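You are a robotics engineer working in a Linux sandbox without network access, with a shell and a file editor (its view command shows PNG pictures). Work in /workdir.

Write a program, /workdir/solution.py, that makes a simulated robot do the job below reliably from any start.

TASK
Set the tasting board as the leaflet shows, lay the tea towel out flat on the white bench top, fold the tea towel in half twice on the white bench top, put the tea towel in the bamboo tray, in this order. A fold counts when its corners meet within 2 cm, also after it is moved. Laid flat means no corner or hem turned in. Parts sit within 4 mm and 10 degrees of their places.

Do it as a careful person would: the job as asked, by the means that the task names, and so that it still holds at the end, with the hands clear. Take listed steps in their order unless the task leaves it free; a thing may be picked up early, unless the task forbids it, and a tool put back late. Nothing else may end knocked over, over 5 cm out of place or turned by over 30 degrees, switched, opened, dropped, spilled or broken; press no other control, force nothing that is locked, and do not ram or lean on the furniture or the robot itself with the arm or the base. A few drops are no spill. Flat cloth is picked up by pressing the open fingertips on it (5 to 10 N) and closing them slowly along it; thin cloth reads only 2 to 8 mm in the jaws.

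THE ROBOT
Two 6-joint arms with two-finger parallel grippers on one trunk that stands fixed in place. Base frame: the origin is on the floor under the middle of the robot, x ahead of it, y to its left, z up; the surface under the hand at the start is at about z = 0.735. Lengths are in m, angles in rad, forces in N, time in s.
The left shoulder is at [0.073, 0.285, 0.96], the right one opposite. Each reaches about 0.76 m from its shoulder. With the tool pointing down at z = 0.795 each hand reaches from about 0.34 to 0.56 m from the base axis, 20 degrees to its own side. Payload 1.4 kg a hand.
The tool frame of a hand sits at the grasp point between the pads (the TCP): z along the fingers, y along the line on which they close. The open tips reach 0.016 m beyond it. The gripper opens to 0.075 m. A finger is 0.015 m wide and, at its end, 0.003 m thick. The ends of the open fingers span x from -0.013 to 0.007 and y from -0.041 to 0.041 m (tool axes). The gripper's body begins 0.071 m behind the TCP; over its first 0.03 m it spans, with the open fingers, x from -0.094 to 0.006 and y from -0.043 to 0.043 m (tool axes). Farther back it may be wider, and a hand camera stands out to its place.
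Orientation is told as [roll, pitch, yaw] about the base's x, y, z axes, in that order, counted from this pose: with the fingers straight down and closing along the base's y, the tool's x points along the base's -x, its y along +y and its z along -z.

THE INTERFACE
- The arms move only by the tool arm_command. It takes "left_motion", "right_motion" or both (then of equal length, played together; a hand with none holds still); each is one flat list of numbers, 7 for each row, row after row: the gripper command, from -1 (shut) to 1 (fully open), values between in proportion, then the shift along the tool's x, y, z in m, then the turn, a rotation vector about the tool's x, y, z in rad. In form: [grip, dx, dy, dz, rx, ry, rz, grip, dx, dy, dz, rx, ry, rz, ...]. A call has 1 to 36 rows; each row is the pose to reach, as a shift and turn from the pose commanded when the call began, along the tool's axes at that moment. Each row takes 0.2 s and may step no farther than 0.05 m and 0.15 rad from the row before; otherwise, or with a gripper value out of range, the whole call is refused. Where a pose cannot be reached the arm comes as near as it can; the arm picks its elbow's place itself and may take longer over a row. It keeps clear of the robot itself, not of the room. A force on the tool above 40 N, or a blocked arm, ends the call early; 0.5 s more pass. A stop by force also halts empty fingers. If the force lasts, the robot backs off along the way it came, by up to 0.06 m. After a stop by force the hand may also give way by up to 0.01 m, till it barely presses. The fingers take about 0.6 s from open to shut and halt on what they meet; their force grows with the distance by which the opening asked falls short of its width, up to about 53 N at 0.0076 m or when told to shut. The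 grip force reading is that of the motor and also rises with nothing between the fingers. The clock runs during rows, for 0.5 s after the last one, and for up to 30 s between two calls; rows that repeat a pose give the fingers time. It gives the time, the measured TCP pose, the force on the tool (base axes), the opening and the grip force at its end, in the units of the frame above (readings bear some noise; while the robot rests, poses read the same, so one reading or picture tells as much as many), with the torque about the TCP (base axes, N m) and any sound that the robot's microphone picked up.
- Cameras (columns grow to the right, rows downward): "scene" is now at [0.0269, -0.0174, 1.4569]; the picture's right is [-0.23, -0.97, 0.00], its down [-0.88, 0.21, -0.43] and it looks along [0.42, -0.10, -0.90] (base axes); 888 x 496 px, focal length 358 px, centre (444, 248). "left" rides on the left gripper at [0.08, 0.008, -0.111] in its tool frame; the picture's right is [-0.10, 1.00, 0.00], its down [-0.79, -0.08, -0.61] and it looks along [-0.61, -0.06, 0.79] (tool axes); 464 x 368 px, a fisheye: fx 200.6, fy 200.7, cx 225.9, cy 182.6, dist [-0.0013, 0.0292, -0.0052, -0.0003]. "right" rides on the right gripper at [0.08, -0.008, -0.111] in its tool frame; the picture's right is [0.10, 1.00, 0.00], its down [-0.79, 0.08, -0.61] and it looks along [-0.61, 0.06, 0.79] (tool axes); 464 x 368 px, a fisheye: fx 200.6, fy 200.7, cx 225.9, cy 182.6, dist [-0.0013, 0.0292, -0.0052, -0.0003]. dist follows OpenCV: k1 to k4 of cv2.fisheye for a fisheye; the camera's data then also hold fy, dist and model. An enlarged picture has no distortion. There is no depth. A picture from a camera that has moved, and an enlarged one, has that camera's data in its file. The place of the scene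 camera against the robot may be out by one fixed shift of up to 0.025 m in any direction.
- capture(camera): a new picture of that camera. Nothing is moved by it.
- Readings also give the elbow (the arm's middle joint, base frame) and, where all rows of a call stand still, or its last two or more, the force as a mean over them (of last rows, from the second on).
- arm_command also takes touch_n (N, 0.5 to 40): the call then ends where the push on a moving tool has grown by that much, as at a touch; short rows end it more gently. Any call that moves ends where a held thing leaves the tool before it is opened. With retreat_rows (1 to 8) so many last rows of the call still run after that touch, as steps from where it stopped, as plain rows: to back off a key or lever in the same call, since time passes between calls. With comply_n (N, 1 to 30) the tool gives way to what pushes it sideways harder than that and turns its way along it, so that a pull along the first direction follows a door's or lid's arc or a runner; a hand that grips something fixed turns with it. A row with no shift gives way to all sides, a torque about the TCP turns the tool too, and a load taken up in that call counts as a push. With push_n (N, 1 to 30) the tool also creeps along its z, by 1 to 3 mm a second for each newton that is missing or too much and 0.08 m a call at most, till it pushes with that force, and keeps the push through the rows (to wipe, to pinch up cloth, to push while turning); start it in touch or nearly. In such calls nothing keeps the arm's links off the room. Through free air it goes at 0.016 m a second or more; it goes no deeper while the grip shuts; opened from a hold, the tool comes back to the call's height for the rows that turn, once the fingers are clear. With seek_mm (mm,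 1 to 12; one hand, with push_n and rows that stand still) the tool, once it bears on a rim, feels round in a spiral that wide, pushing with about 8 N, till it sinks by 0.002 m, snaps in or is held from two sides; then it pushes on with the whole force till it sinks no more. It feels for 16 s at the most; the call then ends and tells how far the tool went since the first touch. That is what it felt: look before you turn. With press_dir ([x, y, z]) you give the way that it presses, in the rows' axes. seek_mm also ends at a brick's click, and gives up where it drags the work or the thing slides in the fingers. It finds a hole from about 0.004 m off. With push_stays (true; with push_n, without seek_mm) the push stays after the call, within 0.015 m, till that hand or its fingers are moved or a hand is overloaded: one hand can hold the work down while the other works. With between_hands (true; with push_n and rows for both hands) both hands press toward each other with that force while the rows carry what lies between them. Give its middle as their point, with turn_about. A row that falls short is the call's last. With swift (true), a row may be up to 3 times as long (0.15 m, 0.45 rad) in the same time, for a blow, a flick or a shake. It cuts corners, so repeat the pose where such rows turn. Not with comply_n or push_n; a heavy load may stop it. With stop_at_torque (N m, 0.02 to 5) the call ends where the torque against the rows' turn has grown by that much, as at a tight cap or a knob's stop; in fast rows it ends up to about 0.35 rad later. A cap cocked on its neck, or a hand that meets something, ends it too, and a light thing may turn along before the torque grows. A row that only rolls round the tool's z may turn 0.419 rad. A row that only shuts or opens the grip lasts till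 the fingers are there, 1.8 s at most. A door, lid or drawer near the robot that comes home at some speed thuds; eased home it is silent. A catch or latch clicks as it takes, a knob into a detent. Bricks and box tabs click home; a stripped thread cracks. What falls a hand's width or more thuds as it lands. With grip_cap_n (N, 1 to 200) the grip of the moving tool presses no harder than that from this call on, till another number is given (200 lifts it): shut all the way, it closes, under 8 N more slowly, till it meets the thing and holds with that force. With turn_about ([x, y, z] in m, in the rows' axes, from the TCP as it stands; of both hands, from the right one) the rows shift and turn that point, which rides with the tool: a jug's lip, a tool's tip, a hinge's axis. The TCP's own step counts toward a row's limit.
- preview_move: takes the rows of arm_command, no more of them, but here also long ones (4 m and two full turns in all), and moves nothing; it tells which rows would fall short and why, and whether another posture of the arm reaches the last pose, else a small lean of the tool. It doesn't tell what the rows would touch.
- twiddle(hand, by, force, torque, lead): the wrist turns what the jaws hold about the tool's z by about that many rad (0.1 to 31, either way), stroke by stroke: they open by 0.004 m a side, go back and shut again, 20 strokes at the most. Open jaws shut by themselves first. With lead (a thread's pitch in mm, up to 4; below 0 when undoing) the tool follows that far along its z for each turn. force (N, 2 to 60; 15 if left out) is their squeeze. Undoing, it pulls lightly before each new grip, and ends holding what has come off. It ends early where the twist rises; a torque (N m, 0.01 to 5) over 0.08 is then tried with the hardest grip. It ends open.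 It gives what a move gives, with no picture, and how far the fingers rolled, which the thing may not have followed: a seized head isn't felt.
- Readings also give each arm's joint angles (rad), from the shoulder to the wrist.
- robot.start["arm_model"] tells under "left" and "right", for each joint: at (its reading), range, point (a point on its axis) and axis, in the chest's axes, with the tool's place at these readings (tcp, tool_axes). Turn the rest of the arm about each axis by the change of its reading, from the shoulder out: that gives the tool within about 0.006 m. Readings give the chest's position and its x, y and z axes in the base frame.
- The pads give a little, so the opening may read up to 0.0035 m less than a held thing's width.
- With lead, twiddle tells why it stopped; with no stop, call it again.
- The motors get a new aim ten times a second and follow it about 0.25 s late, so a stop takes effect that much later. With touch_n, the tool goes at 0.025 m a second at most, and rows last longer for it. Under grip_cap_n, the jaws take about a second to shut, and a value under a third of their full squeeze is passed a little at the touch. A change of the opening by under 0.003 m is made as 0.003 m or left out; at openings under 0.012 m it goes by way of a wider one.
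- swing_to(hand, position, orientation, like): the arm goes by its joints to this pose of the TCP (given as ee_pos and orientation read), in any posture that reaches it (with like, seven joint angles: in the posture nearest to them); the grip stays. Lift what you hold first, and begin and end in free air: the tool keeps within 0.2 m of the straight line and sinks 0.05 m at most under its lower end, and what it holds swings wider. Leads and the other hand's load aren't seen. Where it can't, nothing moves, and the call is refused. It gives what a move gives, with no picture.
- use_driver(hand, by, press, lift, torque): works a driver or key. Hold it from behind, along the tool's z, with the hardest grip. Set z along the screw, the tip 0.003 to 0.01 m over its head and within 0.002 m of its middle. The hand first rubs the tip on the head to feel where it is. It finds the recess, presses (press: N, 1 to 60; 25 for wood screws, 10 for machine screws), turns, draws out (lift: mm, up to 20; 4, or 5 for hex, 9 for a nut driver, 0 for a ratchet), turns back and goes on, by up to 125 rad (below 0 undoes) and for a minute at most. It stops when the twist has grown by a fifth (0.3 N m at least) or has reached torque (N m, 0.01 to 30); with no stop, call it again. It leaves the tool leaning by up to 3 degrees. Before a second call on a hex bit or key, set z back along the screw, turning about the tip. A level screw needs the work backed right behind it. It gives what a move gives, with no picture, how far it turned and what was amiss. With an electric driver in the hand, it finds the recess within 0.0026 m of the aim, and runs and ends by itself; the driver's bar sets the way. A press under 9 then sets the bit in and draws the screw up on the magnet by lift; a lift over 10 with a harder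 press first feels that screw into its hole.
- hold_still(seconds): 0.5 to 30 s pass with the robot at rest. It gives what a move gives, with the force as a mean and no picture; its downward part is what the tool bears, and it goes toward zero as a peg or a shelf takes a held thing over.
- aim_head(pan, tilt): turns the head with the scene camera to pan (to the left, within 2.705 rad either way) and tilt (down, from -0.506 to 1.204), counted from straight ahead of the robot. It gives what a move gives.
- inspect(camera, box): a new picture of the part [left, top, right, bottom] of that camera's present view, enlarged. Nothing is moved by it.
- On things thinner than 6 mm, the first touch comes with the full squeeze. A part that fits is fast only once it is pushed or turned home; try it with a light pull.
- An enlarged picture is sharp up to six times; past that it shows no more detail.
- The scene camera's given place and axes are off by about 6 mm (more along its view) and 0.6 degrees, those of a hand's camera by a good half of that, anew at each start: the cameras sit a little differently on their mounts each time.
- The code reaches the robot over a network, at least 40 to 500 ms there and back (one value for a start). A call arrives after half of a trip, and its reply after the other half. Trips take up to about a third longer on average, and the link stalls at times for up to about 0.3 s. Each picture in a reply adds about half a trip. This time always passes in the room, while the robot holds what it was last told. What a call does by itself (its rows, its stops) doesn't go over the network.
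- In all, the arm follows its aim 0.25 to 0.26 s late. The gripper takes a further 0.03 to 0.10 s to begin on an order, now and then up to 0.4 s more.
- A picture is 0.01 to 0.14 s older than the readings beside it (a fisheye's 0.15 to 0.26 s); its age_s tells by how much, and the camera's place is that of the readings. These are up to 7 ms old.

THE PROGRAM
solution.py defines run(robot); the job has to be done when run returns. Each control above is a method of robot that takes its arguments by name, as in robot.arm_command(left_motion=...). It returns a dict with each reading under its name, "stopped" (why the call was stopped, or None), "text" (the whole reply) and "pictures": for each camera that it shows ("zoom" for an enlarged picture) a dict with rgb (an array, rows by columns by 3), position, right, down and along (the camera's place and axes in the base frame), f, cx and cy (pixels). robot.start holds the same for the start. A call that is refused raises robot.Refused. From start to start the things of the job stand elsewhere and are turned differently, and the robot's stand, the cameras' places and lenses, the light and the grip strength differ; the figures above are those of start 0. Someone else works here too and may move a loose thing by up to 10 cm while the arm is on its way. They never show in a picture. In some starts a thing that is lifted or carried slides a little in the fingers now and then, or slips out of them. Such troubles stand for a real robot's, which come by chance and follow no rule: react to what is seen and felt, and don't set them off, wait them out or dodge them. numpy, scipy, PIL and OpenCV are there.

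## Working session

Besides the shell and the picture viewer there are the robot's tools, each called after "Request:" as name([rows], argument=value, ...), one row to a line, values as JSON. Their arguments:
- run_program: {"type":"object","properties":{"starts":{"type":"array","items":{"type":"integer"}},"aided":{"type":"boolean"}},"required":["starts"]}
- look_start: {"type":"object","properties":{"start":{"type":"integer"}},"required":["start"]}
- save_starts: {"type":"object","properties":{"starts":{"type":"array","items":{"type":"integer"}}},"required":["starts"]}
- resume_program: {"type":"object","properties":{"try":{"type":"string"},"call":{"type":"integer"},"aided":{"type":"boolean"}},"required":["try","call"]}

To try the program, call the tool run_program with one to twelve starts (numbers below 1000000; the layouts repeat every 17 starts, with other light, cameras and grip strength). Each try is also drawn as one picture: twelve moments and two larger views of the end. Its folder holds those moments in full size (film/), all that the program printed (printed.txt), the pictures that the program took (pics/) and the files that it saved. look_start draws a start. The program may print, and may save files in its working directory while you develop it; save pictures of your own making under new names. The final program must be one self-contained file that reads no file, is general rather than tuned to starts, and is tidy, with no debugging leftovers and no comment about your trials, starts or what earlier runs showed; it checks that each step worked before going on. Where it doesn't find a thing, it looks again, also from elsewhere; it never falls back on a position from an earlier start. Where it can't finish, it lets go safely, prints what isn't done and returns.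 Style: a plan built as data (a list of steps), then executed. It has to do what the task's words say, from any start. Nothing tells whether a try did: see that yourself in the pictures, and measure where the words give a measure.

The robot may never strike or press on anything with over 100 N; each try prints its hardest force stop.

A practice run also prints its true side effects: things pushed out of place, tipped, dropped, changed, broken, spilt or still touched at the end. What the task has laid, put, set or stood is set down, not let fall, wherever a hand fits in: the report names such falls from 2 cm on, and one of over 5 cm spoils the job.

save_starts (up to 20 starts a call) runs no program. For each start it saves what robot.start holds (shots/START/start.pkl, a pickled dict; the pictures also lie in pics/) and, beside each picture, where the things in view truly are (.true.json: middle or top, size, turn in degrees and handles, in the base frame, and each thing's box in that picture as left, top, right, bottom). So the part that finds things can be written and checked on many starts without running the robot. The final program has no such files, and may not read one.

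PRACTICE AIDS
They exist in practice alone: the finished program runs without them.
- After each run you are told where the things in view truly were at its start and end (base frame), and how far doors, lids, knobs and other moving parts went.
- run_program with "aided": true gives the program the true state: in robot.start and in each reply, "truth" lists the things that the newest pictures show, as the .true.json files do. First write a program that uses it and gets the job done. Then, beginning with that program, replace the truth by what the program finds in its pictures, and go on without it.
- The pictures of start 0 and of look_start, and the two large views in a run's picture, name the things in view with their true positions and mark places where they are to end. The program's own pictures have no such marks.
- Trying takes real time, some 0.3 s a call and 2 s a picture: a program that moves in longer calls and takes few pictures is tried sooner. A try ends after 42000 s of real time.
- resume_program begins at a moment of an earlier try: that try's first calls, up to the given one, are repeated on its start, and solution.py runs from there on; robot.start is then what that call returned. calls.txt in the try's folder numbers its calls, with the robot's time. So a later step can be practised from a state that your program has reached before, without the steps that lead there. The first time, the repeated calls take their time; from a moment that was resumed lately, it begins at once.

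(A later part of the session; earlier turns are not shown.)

```bash
cd /workdir; wc -l src/*.py; cat src/k_folds.py
```

```text
   113 src/a_base.py
   304 src/b_arm.py
   267 src/c_view.py
   106 src/d_space.py
   117 src/d_things.py
   182 src/e_find.py
   242 src/f_world.py
   318 src/g_tea.py
   187 src/h_cloth.py
   408 src/i_hands.py
   375 src/j_towel.py
   264 src/k_folds.py
    86 src/z_plan.py
  2969 total
# ---------------------------------------------------------------- folding the towel and putting it away

TILT = 0.8  # how far the fingers point back as they lay a crease down
HANG_CLEAR = 0.035  # how far the hems hang over the bench

# How a fold is made: the layers that it starts from; for both ends of its crease, the pinch's opening and its good bite;
# how far inside the outline the pinches are, the opening at which the fingers stop pressing, their force, and how high
# the fingertips end.
Fold = namedtuple("Fold", "layers openings bites inset gathered force end")
FIRST_FOLD = Fold(1, (0.043, 0.043), ((0.35, 3.6), (0.35, 3.6)), 0.009, 0.0, 7.0, 0.005)
SECOND_FOLD = Fold(2, (0.039, 0.067), ((0.35, 3.1), (1.9, 3.1)), 0.018, 0.012, 10.0, 0.007)

# Where the held towel is to be: the place of the fingertips' middle, its turn since it was taken, and the fingers' tilt.
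Stage = namedtuple("Stage", "point turn tilt")


def middle_of(pinches):
    return np.mean([each.nip.spot for each in pinches.values()], 0)


def held_poses(job, room, pinches, stage):
    """By hand, the strain and the pose at a stage."""
    spin, middle, widest = rot(UP * stage.turn), middle_of(pinches), max(each.nip.opening for each in pinches.values())
    points = {hand: stage.point + spin @ at(each.nip.spot - middle, 0) + (widest - each.nip.opening) / 2 * rot(1.7 * stage.tilt) @ UP
              for hand, each in pinches.items()}
    return {hand: holding_at(job, room, hand, points[hand], rot(stage.tilt) @ spin @ each.tool.R) for hand, each in pinches.items()}


def move_held(job, pinches, stages, pace=0.02, turn=0.11):
    room = Room(job.blocks(tray_open=True))
    poses = [held_poses(job, room, pinches, stage) for stage in stages]
    haul(job, {hand: [each[hand][1] for each in poses] for hand in pinches}, pace=pace, turn=turn)


def laying_stages(fold, goal, way, turn):
    """The stages that trail the doubled towel down, going this way, till the fingertips are at the goal."""
    length, tilt = (TOWEL_SIDE - max(fold.openings)) / 2, TILT * np.cross(UP, way)
    steps = ((0.2, length + HANG_CLEAR, 0.0), (0.1, length + HANG_CLEAR - 0.07, 0.3), (0.062, 0.05, 0.75),
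             (0.03, fold.end + 0.012, 1.0), (0.015, fold.end + 0.002, 1.0), (0.0, fold.end, 1.0))
    return [Stage(at(goal - back * way[:2], BENCH_Z + rise), turn, share * tilt) for back, rise, share in steps]


def choose_lay(job, fold, pinches, width, way, turn, goals):
    """The stages for the goal, among these with their costs, that has most room for the towel and suits the arms best."""
    solid, room, best = Room(job.blocks()), Room(job.blocks(tray_open=True)), (np.inf, None)

    def crowding(goal):
        corners = np.array([goal + ahead * way[:2] + side * width / 2 * across(way)
                            for ahead, side in ((0.025, -1), (0.025, 1), (-0.2, 1), (-0.2, -1))])
        border = lifted(border_of(corners), BENCH_Z)
        return 30 * (max(0.035 - solid.distance(border).min(), 0) + max(0.03 + beyond_edge(job.bench, BENCH_HALF, border).max(), 0))

    for cost, goal in sorted(((cost + crowding(goal), goal) for cost, goal in goals), key=lambda option: option[0]):
        if cost >= best[0]:
            break
        stages = laying_stages(fold, goal, way, turn)
        checks = ((stages[0], 0.3), (stages[-1], 1.0), (stages[-1]._replace(point=stages[-1].point + 0.04 * way), 0.5))
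        for stage, weight in checks:
            strains, poses = zip(*held_poses(job, room, pinches, stage).values())
            cost += weight * sum(strains) + 40 * max(0.015 - job.rig.gap(dict(zip(pinches, poses)), HOLDING_BALLS), 0)
        best = min(best, (cost, stages), key=lambda option: option[0])
    dbg("lay plan", best[0], best[1][-1].point, way, turn)
    return best[1]


def fold_by_crease(job, cloth, fold, pinches, stages, way):
    """Lifts the towel by the line of its crease, so that the halves hang together, and trails them down."""
    first, level = stages[0], np.zeros(3)
    start, top = at(middle_of(pinches), BENCH_Z), at(middle_of(pinches), first.point[2])
    pinch(job, cloth, pinches, fold.force, 0.002, fold.layers)
    move_held(job, pinches, [Stage(start + share * (top - start), 0.0, level) for share in (0.3, 0.65, 1.0)])
    dbg("TRUE", "hung", [job.hand_view(hand) and 0 for hand in pinches])
    move_held(job, pinches, [Stage(top + share * (first.point - top), share * first.turn, level) for share in (0.33, 0.66, 1.0)])
    job.rig.call("hold_still", seconds=1.0)
    dbg("TRUE", "ready")
    move_held(job, pinches, stages[1:], [SWEEP, 0.035, 0.02, 0.012, 0.012], 0.25)
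    dbg("TRUE", "laid", [job.rig.pose(h).R[:, 2].round(2).tolist() for h in pinches])
    slip_out(job, pinches, [0.045 * way + 0.006 * UP], 0.01 + 0.002 * fold.layers)
    job.folds = [heading(bearing(earlier) + first.turn) for earlier in job.folds] + [way[:2]]


def crease_nips(fold, ends):
    """By hand, the nips on the line between two points of the outline."""
    line = unit(ends[1] - ends[0])
    hands = ("right", "left") if line[1] > 0 else ("left", "right")
    return {hand: [Nip(end + side * fold.inset * line, across(line), opening, gathered=fold.gathered, bite=bite)]
            for hand, end, side, opening, bite in zip(hands, ends, (1, -1), fold.openings, fold.bites)}


def fold_across(job, cloth, fold, ends):
    """Folds the towel along the line through two points, and lays it down with the crease toward the robot."""
    middle, line = ends.mean(0), unit(ends[1] - ends[0])
    ends = [cloth.edge_toward(middle, side * line) for side in (-1, 1)]
    pinches, way = checked_pinches(job, crease_nips(fold, ends)), -job.place.R[:, 0]
    if not pinches:
        return False
    dbg("crease pinches", *[(h, p.nip.spot.round(3).tolist(), p.tool.R[:, 2].round(2).tolist(), round(tool_yaw(p.tool), 2), round(p.ease, 2)) for h, p in pinches.items()])
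    goals = [(3 * norm(np.subtract(offset, [-0.02, 0])), job.place([*offset, 0])[:2])
             for offset in itertools.product(np.arange(-0.06, 0.03, 0.015), np.arange(-0.04, 0.07, 0.02))]
    turn = wrap(2 * (bearing(way) - bearing(across(line)))) / 2
    fold_by_crease(job, cloth, fold, pinches, choose_lay(job, fold, pinches, TOWEL_SIDE / fold.layers, way, turn, goals), way)
    return True


def fold_once(job):
    cloth = look_at_towel(job)
    square = cloth.square(job.place.yaw)
    if flaws_among(cloth.gaps(square), 0.012):
        raise Undone("the towel doesn't lie flat")
    ends = middles_of(square)[[0, 2]]
    if not fold_across(job, cloth, FIRST_FOLD, ends):
        slide_towel(job, cloth, 1, wrap(job.place.yaw + np.pi / 2 - bearing(ends[1] - ends[0])), job.place.p[:2])
        raise Trouble("the towel had to be moved within reach")


def look_at_folded(job):
    """Checks that the towel lies as the folds should have left it.

    Gives the towel, its outline's corners, the number of the side that is the last crease, and the way out across that."""
    cloth = look_at_towel(job, 2 * len(job.folds))
    quad = cloth.quad()
    crease = np.argmax(-np.array([across(side) for side in unit(np.roll(quad, -1, 0) - quad)]) @ job.folds[-1])
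    job.folds[-1] = -across(unit(quad[crease - 3] - quad[crease]))
    sides = np.roll(sides_of(quad), -crease)
    wanted = TOWEL_SIDE * np.array([1.0, 0.5, 1.0, 0.5] if len(job.folds) == 1 else [0.5] * 4)
    dbg("FOLDED", len(job.folds), sides, sides_of(cloth.box()), cloth.misses(np.roll(quad, -crease, 0)), cloth.area / TOWEL_SIDE ** 2)
    if np.abs(sides - wanted).max() > 0.04 or (np.sort(sides_of(cloth.box())) - np.sort(wanted)).max() > 0.022:
        raise Undone("the corners of the folded towel don't meet")
    return cloth, quad, crease, job.folds[-1]


def press_crease(job):
    """Presses the fingertips on the first crease, which the fold leaves standing up."""
    cloth, quad, crease, out = look_at_folded(job)
    for share in (0.21, 0.79):
        spot = quad[crease] + share * (quad[crease - 3] - quad[crease]) - 0.005 * out
        pinches = easiest_pinch(job, [Nip(spot, across(out), FULL_OPENING)])
        if pinches:
            press_on(job, cloth, pinches, 9.0, 0.01, 2)
            job.rig.call("hold_still", seconds=1.0)
            lift_off(job, pinches)


def iron_corners(job):
    """Irons the folded towel's loose corners, of which the topmost tend to curl up."""
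    cloth, quad, _, _ = look_at_folded(job)
    gaps = cloth.gaps(quad)
    for number in np.argsort(quad @ sum(job.folds))[:3 - len(job.folds)]:
        gap = gaps[number]
        iron(job, cloth, gap._replace(point=gap.point - 0.003 * len(job.folds) * gap.way, cut=0.0), 2 * len(job.folds))


def slide_folded(job, facing, goal):
    """Slides the folded towel till its middle is near a goal and its last crease faces this heading."""
    for tries in range(4):
        cloth, _, _, out = look_at_folded(job)
        turn = wrap(facing - bearing(out))
        if abs(turn) < 0.1 + 0.1 * tries and norm(goal - cloth.middle) < 0.015 + 0.015 * tries:
            return
        slide_towel(job, cloth, 2 * len(job.folds), turn, goal)


def turn_lengthwise(job):
    """Slides the doubled towel to where both hands can take its middle; its more curled end is to come on top."""
    def ease(spot):
        offset, angle = spot
        middle, line = job.place([*offset, 0])[:2], heading(job.place.yaw + np.pi / 2 + angle)
        ends = middle + np.outer([-1, 1], job.curled_end * TOWEL_SIDE / 4 * line)
        return ease_of(plan_pinches(job, crease_nips(SECOND_FOLD, ends))) - 2 * norm(offset) - 0.3 * abs(angle)

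    offset, angle = max(itertools.product(itertools.product((-0.025, 0.0, 0.025), (-0.03, 0.0, 0.03)), (-0.3, 0.0, 0.3)), key=ease)
    dbg("lengthwise", offset, angle, job.curled_end)
    slide_folded(job, job.place.yaw + angle - job.curled_end * np.pi / 2, job.place([*offset, 0])[:2])


def fold_again(job):
    cloth, quad, crease, out = look_at_folded(job)
    ends = middles_of(quad)[[crease, crease - 2]]
    if abs(out @ job.place.R[:2, 0]) > 0.55 or not fold_across(job, cloth, SECOND_FOLD, ends):
        turn_lengthwise(job)
        raise Trouble("the towel had to be moved within reach")


def into_tray(job):
    """The way along one of the tray's sides that leads from the towel's place into it."""
    ways = heading(job.tray.yaw + np.arange(4) * np.pi / 2)
    return ways[np.argmax(ways @ (job.tray.p - job.place.p)[:2])]


def turn_to_tray(job):
    """Slides the folded towel in front of the tray, with its last crease toward it."""
    way = into_tray(job)
    slide_folded(job, bearing(way), job.tray.p[:2] - (TRAY_HALF[0] + 0.12 + TOWEL_SIDE / 4) * way)


def scoop(job, cloth, pinches, out):
    """Slides the lower finger of a tilted hand in under the folded towel's crease, and shuts the other one on it."""
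    rig, opening = job.rig, 0.03
    (hand, each), = pinches.items()
    start = Stage(at(each.nip.spot + 0.045 * out[:2], BENCH_Z + 0.001), 0.0, TILT * np.cross(UP, out))
    shut = held_poses(job, Room(job.blocks(tray_open=True)), pinches, start)[hand][1]
    wide = shut.shifted(upper_side(shut) * opening / 2)
    job.come_to({hand: wide.shifted(0.04 * UP)}, opening)
    for height in (0.02, 0.008):
        sight_cloth(job, hand, cloth, each.nip.spot, [0.007, 0.007, 0.003])
        rig.settle(hand, wide.shifted(height * UP))
    rig.settle(hand, wide.shifted(-0.004 * UP), sink=True, press=4.0)
    dbg("TRUE", "down", (rig.pose(hand).p - wide.p) * 1e3, rig.state[hand + "_contact_force"])
    rig.offset[hand] = rig.offset[hand] + (wide.p[2] - rig.pose(hand).p[2]) * UP
    for forward in (0.0, 0.02, 0.045):
        push_on(rig, {hand: [wide.shifted(0.003 * UP - forward * out)]}, pace=0.006)
        dbg("TRUE", "round", (rig.pose(hand).p - wide.p) * 1e3, rig.state[hand + "_contact_force"])
    dbg("view", job.hand_view(hand) and 0)
    shut_on_crease(job, hand, opening)


def shut_on_crease(job, hand, opening):
    """Rocks a tilted hand till its upper finger pins all layers, and shuts the lower one toward it along the bench."""
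    rig, now = job.rig, job.rig.pose(hand)
    lower = -upper_side(now)
    out, tilt, rise = unit(lower[:2]), math.asin(-lower[2]), 2.5 * LAYER
    pin = at((tips_of(now) + opening / 2 * lower)[:2] - opening * out, BENCH_Z + 3.3 * LAYER)

    def pinning(width):
        dip = math.asin(rise / (width + 0.003))
        return tips_at(pin + at(width / 2 * out, -rise / 2), rot(at((dip - tilt) * across(out), 0)) @ now.R)

    push_on(rig, {hand: [pinning(opening).shifted(0.001 * UP)]}, turn=0.06, then_press=7.0)
    dbg("TRUE", "pinned", rig.state[hand + "_contact_force"], job.hand_view(hand) and 0)
    push_on(rig, {hand: [pinning(width) for width in np.linspace(opening, 0.014, 5)[1:]]}, opening=0.014, turn=0.04, press=7.0)
    dbg("TRUE", "wad", rig.state[hand + "_contact_force"], job.hand_view(hand) and 0)
    push_on(rig, {hand: [pinning(0.008)]}, opening=0.0, turn=0.05)
    rig.grip([hand], 0.0, rows=2, grip_cap_n=200)
    dbg("TRUE", "shut", job.hand_view(hand) and 0)
    if rig.width(hand) < 1.5 * LAYER:
        raise Trouble("the fingers didn't get round the folded towel")


def put_in_tray(job):
    """Takes the folded towel by its last crease and draws it low over the rim into the tray."""
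    cloth, quad, crease, out = look_at_folded(job)
    way, out, edge = at(into_tray(job), 0), at(out, 0), middles_of(quad)[crease]
    pinches = plan_pinches(job, {"left": [Nip(edge - 0.028 * out[:2], out[:2], 0.03)]}) if way @ out > 0.8 else None
    if not pinches:
        turn_to_tray(job)
        raise Trouble("the towel had to be moved within reach")
    scoop(job, cloth, pinches, out)
    now, turn, tilt = tips_of(job.rig.pose("left")), wrap(bearing(way) - bearing(out)), TILT * np.cross(UP, way)
    aside = (now[:2] - cloth.box().mean(0)) @ across(out)
    goal = at(job.tray.p[:2] + (TOWEL_SIDE / 4 - 0.028) * way[:2] + aside * across(way), TRAY_FLOOR_Z + 0.008)
    rim = at(goal - 0.165 * way, BENCH_Z + 0.048)
    move_held(job, pinches, [Stage(now + (rim - now) * [0.4, 0.4, 0.7], turn / 2, rot(-UP * turn / 2) @ tilt),
                             Stage(rim, turn, tilt), Stage(rim + 0.11 * way, turn, tilt),
                             Stage(goal - 0.02 * way + 0.018 * UP, turn, 0.8 * tilt), Stage(goal, turn, 0.6 * tilt)], 0.012)
    dbg("TRUE", "laid")
    slip_out(job, pinches, [0.016 * way + 0.008 * UP, 0.032 * way + 0.04 * UP], 0.028)


def check_tray(job):
    cloth, _, _, out = look_at_folded(job)
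    dbg("TRAY", job.tray.inverse()(lifted(cloth.box(), 0))[:, :2].round(3).tolist())
    if beyond_edge(job.tray, TRAY_HALF, lifted(cloth.line, BENCH_Z)).max() > -0.005:
        slide_towel(job, cloth, 8, wrap(4 * (job.tray.yaw - bearing(out))) / 4, job.tray.p[:2])
        raise Trouble("the towel had to be moved off the tray's rim")
```

```bash
cd /workdir; cat src/i_hands.py src/z_plan.py
```

```text
# ---------------------------------------------------------------- holding cloth

LAYER = 0.0018  # what a pinched layer reads in the jaws
BACK = 0.006  # how far a pinch goes back inward as it is set down
SLIP = 1.05  # how much farther the fingers turn than the towel that they press on
LOWEST_VIEW = 0.055  # a camera nearer to the bench than this sees the towel too nearly edge-on
MOST_STRAY = 0.022  # a sighting that puts a hand farther than this from its usual offset is mistaken
HOLDING_BALLS = hand_balls(0.02)
CLOTH_LEANS = (0.0, 0.12, 0.25, 0.38, 0.5, 0.62, 0.72, 0.8)
MORE_DIP = (0.0, -0.04, 0.03)  # for the first, second and third try at a pinch

# A place to pinch: the spot between the open fingertips, the way from the inner finger to the outer one, the opening,
# what a turn from the best way costs, how much farther inward the hand stands when it is shut, the angle by which the
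# outer finger is the lower one, the opening at which the fingers stop pressing, and the range of layers for a good hold.
Nip = namedtuple("Nip", "spot way opening cost slide dip gathered bite", defaults=(0.0, 0.0, 0.0, 0.0, (0.35, np.inf)))
Pinch = namedtuple("Pinch", "ease nip tool")


def tips_at(point, R):
    """The tool's pose with the lowest edge of its fingertips at a point."""
    return Pose(np.asarray(point, float) - tips_of(Pose(np.zeros(3), R)), R)


def tips_of(pose):
    return pose([0.0065 * np.clip(-4 * pose.R[2, 0], -1, 1), 0, TIP])


def when_shut(nip, tool):
    return tool.shifted(at(-nip.slide * nip.way, 0))


def pinch_options(job, room, hand, nips):
    """The ways for a hand to pinch at one of these nips, the best first."""
    balls, options = hand_balls(nips[0].opening), []
    for nip, half, lean in itertools.product(nips, (0, np.pi), CLOTH_LEANS):
        yaw, dip = wrap(bearing(nip.way) + np.pi / 2 + half), nip.dip + (nip.dip > 0) * MORE_DIP[job.misses[hand] % 3]
        tool = tips_at(at(nip.spot, BENCH_Z + 0.001), rot(at(dip * across(nip.way), 0)) @ tool_axes(yaw, lean))
        reach = min(job.rig.slack(hand, tool), job.rig.slack(hand, when_shut(nip, tool)) if nip.slide else np.inf)
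        reach = min(reach, job.rig.slack(hand, tool.shifted(0.05 * UP)) + 0.15) / 0.6 if reach > 0 else 0.0
        clear = room.gap(tool, balls) / 0.012 if reach > 0 else 0.0
        if clear > 0.1:
            cost = 0.4 * lean ** 2 + nip.cost + 0.12 * abs(wrap(yaw - facing_out(hand, nip.spot)))
            cost += sum(0.3 for who, tried in job.failed
                        if who == hand and norm(tried.p - tool.p) < 0.015 and norm(rotvec(tried.R.T @ tool.R)) < 0.2)
            options.append(Pinch(min(reach, clear, 1.0) - cost, nip, tool))
    return sorted(options, key=lambda option: -option.ease)


def plan_pinches(job, nips, tray_open=False, spare=0.0):
    """The best pinches among these nips (by hand) that leave the arms room for each other; None if there are none."""
    if not all(nips.values()):
        return None
    room, balls = Room(job.blocks(tray_open=tray_open)), hand_balls(0.05)
    options = [pinch_options(job, room, hand, each)[:24] for hand, each in nips.items()]
    best = (-np.inf, None)
    for choice in sorted(itertools.product(*options), key=lambda pinches: -sum(each.ease for each in pinches)):
        ease, pinches = sum(each.ease for each in choice), dict(zip(nips, choice))
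        if ease <= best[0]:
            break
        gap = 1.0 if len(choice) == 1 else job.rig.gap({hand: each.tool for hand, each in pinches.items()}, balls) - spare
        if 0.004 < gap < 1 and choice[0].nip.slide:
            gap = min(gap, job.rig.gap({hand: when_shut(each.nip, each.tool) for hand, each in pinches.items()}, HOLDING_BALLS))
        if gap > 0.004:
            best = max(best, (ease - 30 * max(0.025 - gap, 0), pinches), key=lambda option: option[0])
    return best[1]


def ease_of(pinches):
    return min(each.ease for each in pinches.values()) if pinches else -9.0


def can_pinch(job, pinches):
    """Whether the robot would bring the hands to these pinches and let them press."""
    return job.rig.can_go({hand: job.way_to(hand, each.tool) + [each.tool.shifted(by * UP) for by in (0.04, 0.0, -0.02)]
                           for hand, each in pinches.items()})


def checked_pinches(job, nips, **options):
    """The best pinches among these nips that the robot would make; None if there are none."""
    for _ in range(4):
        pinches = plan_pinches(job, nips, **options)
        if not pinches or can_pinch(job, pinches):
            return pinches
        alone = [hand for hand, each in pinches.items() if not can_pinch(job, {hand: each})]
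        job.failed += [(hand, pinches[hand].tool) for hand in alone or pinches]
    return None


def easiest_pinch(job, nips, **options):
    """The best pinch among these nips for either hand, with the other one out of the way; None if there is none."""
    hands = sorted(SIDES, key=lambda hand: -ease_of(plan_pinches(job, {hand: nips}, **options)))
    for hand in hands:
        job.park([OTHER[hand]])
        pinches = checked_pinches(job, {hand: nips}, **options)
        if pinches:
            return pinches
    return None


def camera_height(tool):
    return tool([0.08, 0, -0.111])[2] - BENCH_Z


def lies_low(job, cloth):
    """Whether the towel is folded or nearly spread out, and not in a heap."""
    return bool(job.folds) or cloth.area > 0.7 * TOWEL_SIDE ** 2


def sight_cloth(job, hand, cloth, spot, shift, tilt=0.0):
    """Sets a hand right by the towel's outline round a spot, as both cameras see it; a flat towel also tells its tilt."""
    if camera_height(job.rig.pose(hand)) < LOWEST_VIEW:
        return
    reach, tilt = (0.32, tilt) if lies_low(job, cloth) else (0.08, 0.0)
    view, edge, known = job.hand_view(hand), cloth.edge_near(spot, reach), upright(at(spot, cloth.chart.z))
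    hidden = job.finger_mask(hand, view) + opened((view.light < 0.3) & ~is_cloth(view), 2)
    fit = fit_pose([view], lambda eye, _: [edge], known, [*shift, tilt, tilt, 0.015], [0.014, 0.009, 0.005, 0.003],
                   [hidden], near=0.002)
    dbg("cloth seen", hand, (fit.pose.p - known.p) * 1e3, np.degrees(rotvec(fit.pose.R)), fit.share)
    if fit.share > 0.45 and norm((job.stray(hand) + known.p - fit.pose.p)[:2]) < MOST_STRAY:
        job.rig.register(hand, [view], fit.pose, known)
        job.twists[hand] += [job.rig.twist[hand]] * (tilt > 0)
        job.rig.twist[hand] = np.median(job.twists[hand], 0)


def find_fingertip(view, clouds, expected):
    """How far a fingertip stands from where it is thought to be in a picture from above, and how well it shows.

    The hand is given as clouds of points round its parts, that finger first."""
    tip = clouds[0][:4].mean(0)
    chart = Chart(tip, 0.05, 0.0005, tip[2])
    finger, hand = (chart.draw(view, view.covered(parts, 0)) > 0.5 for parts in (clouds[:1], clouds))
    near = norm(chart.points - tip) < 0.016
    inside, around = finger & near, ~hand & near
    if not inside.any() or around.sum() < 0.42 * near.sum():
        return np.zeros(3), 0.0
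    brightest = min(np.percentile(chart.draw(view, view.light)[finger], 40) + 0.22, 0.6)
    dark = chart.draw(view, (view.teal < 0.78 * np.percentile(view.teal, 90)) & (view.light < brightest) & ~is_wood(view))
    score = cv2.filter2D(dark, -1, inside / inside.sum() - around / around.sum())
    stray = norm((chart.points - tip - expected)[..., :2]) / MOST_STRAY
    column, row = cv2.minMaxLoc(score - 0.3 * stray ** 2)[3]
    return at(chart.place([column, row]) - tip[:2], 0), score[row, column] * (stray[row, column] < 1)


def sight_tips(job, hand):
    """Sets a hand right by its nearer fingertip as the scene camera sees it; False if that doesn't show."""
    rig, tool = job.rig, job.rig.pose(hand)
    fingers = [tool(cloud) for cloud in finger_clouds(rig.width(hand) - 0.002)]  # the rim mirrors the towel
    finger = min(fingers, key=lambda each: norm(each[0] - job.scene.pose.p))
    body = tool(list(itertools.product((-0.094, 0.006), (-0.043, 0.043), (-0.071, -0.1))))
    view = rig.zoom("scene", job.scene, finger[0] + 0.06 * np.concatenate([np.eye(3), -np.eye(3)]))
    shift, score = find_fingertip(view, [finger, body], -job.stray(hand))
    dbg("tip seen", hand, shift * 1e3, score, (job.stray(hand) + shift) * 1e3)
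    if score > 0.7:
        rig.offset[hand] = rig.offset[hand] + shift
    return score > 0.7


def sight_close(job, hand, cloth, spot, height_slack):
    """Sets a hand right that is close over the towel."""
    if not (lies_low(job, cloth) and sight_tips(job, hand)):
        sight_cloth(job, hand, cloth, spot, [0.005, 0.005, height_slack])


def tune(job, hand):
    """Has a hand look at the tray or the board, unless it has been set right by one of them."""
    if hand in job.offsets:
        return
    slab = min((slab for slab in (job.tray, job.board) if slab), key=lambda s: norm((s.p - shoulder(hand))[:2]))
    yaw = facing_out(hand, slab.p)
    pose = Pose(at(slab.p[:2] - 0.06 * heading(yaw), 0.87), tool_axes(yaw, 0.1))
    job.come_to({hand: drawn_in(job.rig, hand, pose, 0.4)}, 0.05)
    view = job.hand_view(hand)
    if slab is job.tray:
        job.sight_tray(hand, view)
    else:
        job.sight_board(hand, view, job.on_board())


def push_on(rig, ways, **options):
    """Moves hands through poses, going on where the robot stops because cloth has left the fingers."""
    for _ in range(4):
        try:
            return rig.move(ways, **options)
        except Stopped as stop:
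            if "left the" not in str(stop):
                raise
        hand, way = next(iter(ways.items()))
        passed = np.argmin([norm(pose.p - rig.pose(hand).p) for pose in way])
        ways = {hand: way[min(passed + 1, len(way) - 1):] for hand, way in ways.items()}
        options["pace"] = np.min(options.get("pace", 0.03))
    raise Trouble("the cloth keeps catching on the fingers")


def sweep(rig, shifts, opening, rows):
    """Opens or shuts fingers that press on the cloth while the hands shift along it."""
    starts, done = {hand: (rig.reading(hand), rig.lead(hand), rig.opening[hand]) for hand in shifts}, 0
    for _ in range(4):
        try:
            return rig.play(rig.spaced({
                hand: [(rig.ahead(hand, pose.shifted(share * at(shifts[hand], 0)), lead), width + share * (opening - width))
                       for share in np.arange(done + 1, rows + 1) / rows] for hand, (pose, lead, width) in starts.items()}))
        except Stopped as stop:
            if "left the" not in str(stop):
                raise
        share = min((rig.width(hand) - width) / (opening - width or 1.0) for hand, (_, _, width) in starts.items())
        done = int(np.clip(share * rows, done, rows - 1))
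    raise Trouble("the cloth keeps catching on the fingers")


def come_over(job, cloth, pinches):
    """Brings hands over their pinches, and sets them right by the towel."""
    rig = job.rig
    opening = max(each.nip.opening for each in pinches.values())
    for hand in pinches:
        rig.offset[hand] = rig.offset[hand] - job.stray(hand)
    job.come_to({hand: drawn_in(rig, hand, each.tool.shifted(max(0.035, 0.095 - camera_height(each.tool)) * UP), 0.05)
                 for hand, each in pinches.items()}, opening)
    for hand, each in pinches.items():
        if each.nip.opening < opening:
            rig.grip([hand], each.nip.opening)
        sight_cloth(job, hand, cloth, each.nip.spot, [0.007, 0.007, 0.003], 0.01)


def press_on(job, cloth, pinches, force, within, layers=1):
    """Sets the fingertips down on the towel by eye, within so much of their spots, and presses."""
    rig = job.rig
    come_over(job, cloth, pinches)
    push_on(rig, {hand: [each.tool.shifted(0.018 * UP)] for hand, each in pinches.items()}, pace=0.012)
    for hand, each in pinches.items():
        spot, tool, bias = each.nip.spot, each.tool.shifted(0.001 * (layers - 1) * UP), np.zeros(3)
        for more in (2, 1, 0):
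            for _ in range(4):
                rig.settle(hand, tool.shifted(bias + (0.006 + 0.002 * layers) * UP))
                sight_close(job, hand, cloth, spot, 0.002)
                dbg("hover", hand, (rig.pose(hand).p - tool.p - bias) * 1e3)
                if norm((rig.pose(hand).p - tool.p - bias)[:2]) < within:
                    break
            rig.settle(hand, rig.pose(hand).at_height(tool.p[2]), sink=True, press=force)
            sunk = tool.p[2] - rig.pose(hand).p[2]
            if rig.state[hand + "_contact_force"][2] > 4:
                rig.offset[hand] = rig.offset[hand] + sunk * UP
            sight_close(job, hand, cloth, spot, 0.0005)
            miss = at(rig.pose(hand).p - tool.p, 0)
            dbg("pressed", hand, sunk * 1e3, (rig.pose(hand).p - tool.p) * 1e3, rig.state[hand + "_contact_force"])
            if not more or abs(miss[:2] @ each.nip.way) < 1.2 * within and norm(miss) < 2 * within:
                break
            bias = bias - 0.5 * miss
            push_on(rig, {hand: [rig.pose(hand).shifted(0.008 * UP)]})
    dbg("TRUE", "pressed")


def pinch(job, cloth, pinches, force, within, layers=1):
    """Presses the open fingertips on the towel, shuts them along it and lifts them a little."""
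    rig = job.rig
    job.failed += [(hand, each.tool) for hand, each in pinches.items()]
    press_on(job, cloth, pinches, force, within, layers)
    slides = {hand: each.nip.slide * each.nip.way for hand, each in pinches.items()}
    job.outer = {hand: np.sign(each.tool.R[:2, 1] @ each.nip.way) for hand, each in pinches.items() if each.nip.slide}
    gathered = min(each.nip.gathered for each in pinches.values())
    sweep(rig, {hand: -slide for hand, slide in slides.items()}, gathered, 12)
    if gathered:
        dbg("TRUE", "gathered", [job.hand_view(h) and 0 for h in pinches])
        push_on(rig, {hand: [rig.pose(hand)] for hand in pinches}, opening=0.0)
    rig.grip(pinches, 0.0, rows=2, grip_cap_n=200)
    dbg("TRUE", "shut")
    for hand in pinches:
        job.misses[hand] = (job.misses[hand] + 1) * (rig.width(hand) < 0.35 * LAYER)
    if not all(each.nip.bite[0] < rig.width(hand) / LAYER < each.nip.bite[1] for hand, each in pinches.items()):
        if gathered:
            push_on(rig, {hand: [rig.pose(hand)] for hand in pinches}, press=0.6 * force)
        sweep(rig, {hand: 1.2 * slide for hand, slide in slides.items()}, max(each.nip.opening for each in pinches.values()), 8)
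        dbg("TRUE", "undone")
        lift_off(job, pinches)
        raise Trouble("the fingers didn't get a good hold of the towel")
    job.turned_over = False
    for hand in pinches:
        job.offsets[hand].append(rig.offset[hand])
    haul(job, {hand: [rig.pose(hand).shifted(0.015 * UP)] for hand in pinches}, pace=0.008)
    dbg("TRUE", "lifted")
    del job.failed[-len(pinches):]


def haul(job, ways, **options):
    """Moves hands that hold the towel, and checks that they still do."""
    push_on(job.rig, ways, **options)
    if min(job.rig.width(hand) for hand in ways) < 0.35 * LAYER:
        raise Trouble("the fingers don't hold the towel")


HOLDING_TRIALS = sorted((abs(tilt) + 2 * abs(turn), tilt, turn)
                        for tilt in np.arange(-4, 12) * 0.12 for turn in np.arange(-5, 6) * 0.25)


def holding_at(job, room, hand, point, R):
    """The strain and the pose of a hand with its fingertips at a point and axes as like R as the arm can have them."""
    now, out, best = job.rig.pose(hand), facing_out(hand, point), (np.inf, None)
    axis, rolled = -at(across(heading(out)), 0), wrap(tool_yaw(now) - facing_out(hand, now.p))
    rolled += wrap(tool_yaw(Pose(point, R)) - out - rolled)
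    too_far = rolled - np.clip(rolled, -2.2, 2.2)  # the wrist can't roll on round the back
    for cost, tilt, turn in HOLDING_TRIALS:
        if cost >= best[0]:
            break
        pose = tips_at(point, rot(axis * tilt) @ rot(UP * (turn - too_far)) @ R)
        cost += 3 * max(0.5 - job.rig.slack(hand, pose), 0)
        if cost < best[0]:
            low = (pose(HOLDING_BALLS[:, :3])[:, 2] - HOLDING_BALLS[:, 3])[HOLDING_BALLS[:, 2] < -0.04].min()
            cost += 150 * (max(0.012 - room.gap(pose, HOLDING_BALLS), 0) + max(BENCH_Z + 0.014 - low, 0))
            best = min(best, (cost, pose), key=lambda option: option[0])
    return best[0] + 2 * abs(too_far), best[1]


def along(job, points, axes):
    """Ways (by hand) for fingertips that go through points, with axes like these."""
    room = Room(job.blocks(tray_open=True))
    return {hand: [holding_at(job, room, hand, point, axes[hand])[1] for point in points[hand]] for hand in points}


def release(job, slides, opening):
    """Opens the fingers as they slide on, and lifts them clear."""
    rig = job.rig
    push_on(rig, {hand: [rig.pose(hand).shifted(at(slide, 0))] for hand, slide in slides.items()}, opening=opening, pace=0.008)
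    rig.grip(slides, opening, rows=2)
    dbg("TRUE", "opened")
    lift_off(job, slides)


def lift_off(job, hands):
    rig, job.outer = job.rig, {}
    up = {hand: job.over(hand, rig.pose(hand), rig.pose(hand).p[2] + 0.05, 0.02) for hand in hands}
    push_on(rig, {hand: [up[hand], aside] for hand, aside in job.parted(up).items()}, pace=0.015)


def free_stroke(job, hand, shift, opening):
    """As much of a level shift as a hand has room and reach for."""
    room, balls, pose = Room(job.blocks(tray_open=True)), hand_balls(opening), job.rig.pose(hand)
    return next((by for by in np.linspace(at(shift, 0), 0, 12)
                 if room.gap(pose.shifted(by), balls) > 0.004 and job.rig.slack(hand, pose.shifted(by)) > 0), np.zeros(3))


def smooth_out(job, hands, opening, onward):
    """Undoes the pinches: presses them on the bench and opens the fingers as they stroke outward and draw the towel on."""
    rig = job.rig
    outward = {hand: job.outer[hand] * unit(rig.pose(hand).R[:2, 1]) for hand in hands}
    down = {hand: rig.pose(hand).shifted(at(-BACK * way, BENCH_Z + 0.001 - tips_of(rig.pose(hand))[2]))
            for hand, way in outward.items()}
    rig.move({hand: [pose] for hand, pose in down.items()}, pace=0.007, then_press=5.0)
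    dbg("TRUE", "down")
    sweep(rig, {hand: free_stroke(job, hand, (opening / 2 + BACK + 0.004) * way + onward, opening)
                for hand, way in outward.items()}, opening, 8)
    dbg("TRUE", "opened")
    lift_off(job, outward)


def upper_side(pose):
    """The way from the lower finger of a tilted hand to the upper one."""
    return pose.R[:, 1] * np.clip(pose.R[2, 1] / 0.2, -1, 1)


def slip_out(job, hands, steps, opening):
    """Lifts the upper finger of tilted hands off the towel and draws the lower one out from under it, by these steps."""
    rig = job.rig
    push_on(rig, {hand: [rig.pose(hand).shifted(upper_side(rig.pose(hand)) * opening / 2)] for hand in hands},
            opening=opening, pace=0.004)
    rig.grip(hands, opening, rows=3)
    dbg("TRUE", "opened")
    poses = {hand: rig.pose(hand) for hand in hands}
    push_on(rig, along(job, {hand: tips_of(pose) + np.array(steps) for hand, pose in poses.items()},
                       {hand: pose.R for hand, pose in poses.items()}), pace=0.01)
    dbg("TRUE", "out")
    lift_off(job, hands)


def sliding_way(tool, middle, shift, turn):
    """The poses that shift a tool, then turn it about the towel's middle; both at once would tip it onto one finger."""
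    shares = ((0.5, 0.0), (1.0, 0.0), (1.0, 0.25), (1.0, 0.5), (1.0, 0.75), (1.0, 1.0))
    return [upright(at(middle + moved * shift, 0), turned * SLIP * turn) @ tool.shifted(at(-middle, 0)) for moved, turned in shares]


def slide_towel(job, cloth, layers, turn, goal):
    """Presses the open fingertips on the towel's middle, slides that to a goal and turns it; or by half, if need be."""
    rig, room, balls, box = job.rig, Room(job.blocks(tray_open=True)), hand_balls(FULL_OPENING), cloth.box()
    middle, long = cloth.core(0.03), np.argmax(sides_of(box))
    nips = [Nip(middle, heading(bearing(box[long - 3] - box[long]) + angle), FULL_OPENING, 0.3 * abs(angle))
            for angle in np.arange(-1, 3) * np.pi / 4]
    options = []
    for hand in SIDES:
        for each, share in itertools.product(pinch_options(job, room, hand, nips), (1.0, 0.5)):
            way = sliding_way(each.tool, middle, share * (goal - cloth.middle), share * turn)
            ease = min(min(rig.slack(hand, pose) / 0.6, room.gap(pose, balls) / 0.012) for pose in way)
            options.append((min(ease, 1.0) + each.ease + 3 * share if ease > 0 else -np.inf, hand, each, way, share * turn))
    ease, hand, each, way, turn = max(options, key=lambda option: option[0], default=[-np.inf] * 5)
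    if ease == -np.inf:
        raise Trouble("the towel's middle is out of reach")
    dbg("slide", hand, ease, turn, middle, way[-1].p, tool_yaw(each.tool))
    press_on(job, cloth, {hand: each}, 7.0, 0.012, layers)
    for poses, force in ((way[:2], 6.0), (way[2:], 12.0)):
        push_on(rig, {hand: [pose.at_height(rig.pose(hand).p[2]) for pose in poses]}, pace=0.01, turn=0.08, press=force)
        dbg("TRUE", "slid", rig.state[hand + "_contact_force"], rig.state[hand + "_moment"])
    lift_off(job, [hand])
    job.folds, job.turned_over = [heading(bearing(way) + turn) for way in job.folds], False


def step_finger(job, hand, level, way, dip, finger, opening):
    """Tilts a hand that presses on the towel by a dip from its level axes, then moves the outer (1) or inner (-1) finger."""
    rig, R = job.rig, rot(at(dip * across(way), 0)) @ level
    for width in (rig.opening[hand], opening):
        shift = at(finger * (width - rig.opening[hand]) / 2 * way, 0)
        push_on(rig, {hand: [tips_at(tips_of(rig.pose(hand)) + shift, R)]}, opening=width, pace=0.004, turn=0.05, press=9.0)
# ---------------------------------------------------------------- the plan

def get_ready(job):
    with contextlib.suppress(Trouble, AttributeError):
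        job.rig.call("aim_head", pan=0.0, tilt=1.05)
    job.survey()


def finish(job):
    job.park()


def let_go_safely(job):
    """Sets down what the hands hold and lifts them clear."""
    rig = job.rig
    shut = [hand for hand in SIDES if hand not in job.held and rig.opening[hand] < 0.001]
    if job.place and shut:
        put_cloth_down(job, shut)
    for hand in SIDES:
        if hand in job.held and rig.width(hand) > job.held[hand].kind.width - 0.008:
            kind, held = job.held[hand]
            now = rig.pose(hand) @ held
            spots = [p for p in free_spots(job, kind) if rig.slack(hand, tool_for(job, hand, Pose(p, now.R))) > 0.3]
            stand_on_bench(job, hand, upright(min(spots, key=lambda p: norm(p - now.p), default=at(now.p, BENCH_Z)), now.yaw))
        job.held.pop(hand, None)
        if rig.pose(hand).p[2] < 0.885:
            rig.grip([hand], min(max(rig.width(hand) + 0.01, rig.opening[hand]), FULL_OPENING))
            rig.move({hand: job.rising(hand)})


# A step is tried so many times. Where it finds the work before it undone, the plan goes back to the step named by redo.
Step = namedtuple("Step", "name action arguments tries redo", defaults=((), 3, None))
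SPREAD = "lay the towel out flat"
SET_BOARD = [Step(f"put the {seat.name} in its place", place_part, (seat,), 8) for seat in SEATS]
PLAN = [
    Step("look the bench over", get_ready),
    *SET_BOARD,
    Step(SPREAD, spread, tries=40),
    Step("fold the towel in half", fold_once, redo=SPREAD),
    Step("press the crease flat", press_crease, redo=SPREAD),
    Step("iron the corners", iron_corners, redo=SPREAD),
    Step("turn the towel lengthwise", turn_lengthwise, redo=SPREAD),
    Step("fold the towel in half again", fold_again, redo=SPREAD),
    Step("iron the top corner", iron_corners, redo=SPREAD),
    Step("turn the towel to the tray", turn_to_tray, redo=SPREAD),
    Step("put the towel in the tray", put_in_tray, tries=4, redo=SPREAD),
    Step("check the towel in the tray", check_tray, redo=SPREAD),
    Step("check the board", check_board),
    *SET_BOARD,
    Step("take the hands clear", finish),
]
FRESH_STARTS = 6
MISHAPS = (Trouble, LookupError, ValueError, cv2.error)  # a picture that shows too little can leave nothing to reckon with


def carry_out(job, step):
    for _ in range(step.tries):
        try:
            step.action(job, *step.arguments)
            return True
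        except MISHAPS as trouble:
            dbg("BUG" if not isinstance(trouble, Trouble) else "", "" if isinstance(trouble, Trouble) else _tb.format_exc())
            print(f"{step.name}: {trouble}")
            for _ in range(3):
                with contextlib.suppress(*MISHAPS):
                    let_go_safely(job)
                    break
            if isinstance(trouble, Undone):
                break
    return False


def run(robot):
    job, names = Job(robot), [step.name for step in PLAN]
    number, fresh_starts = 0, FRESH_STARTS
    while number < len(PLAN):
        step = PLAN[number]
        dbg("STEP", step.name)
        if carry_out(job, step):
            number += 1
        elif step.redo and fresh_starts:
            number, fresh_starts = names.index(step.redo), fresh_starts - 1
        else:
            print("Not done:", "; ".join(names[number:]))
            return
    print("Done.")
```

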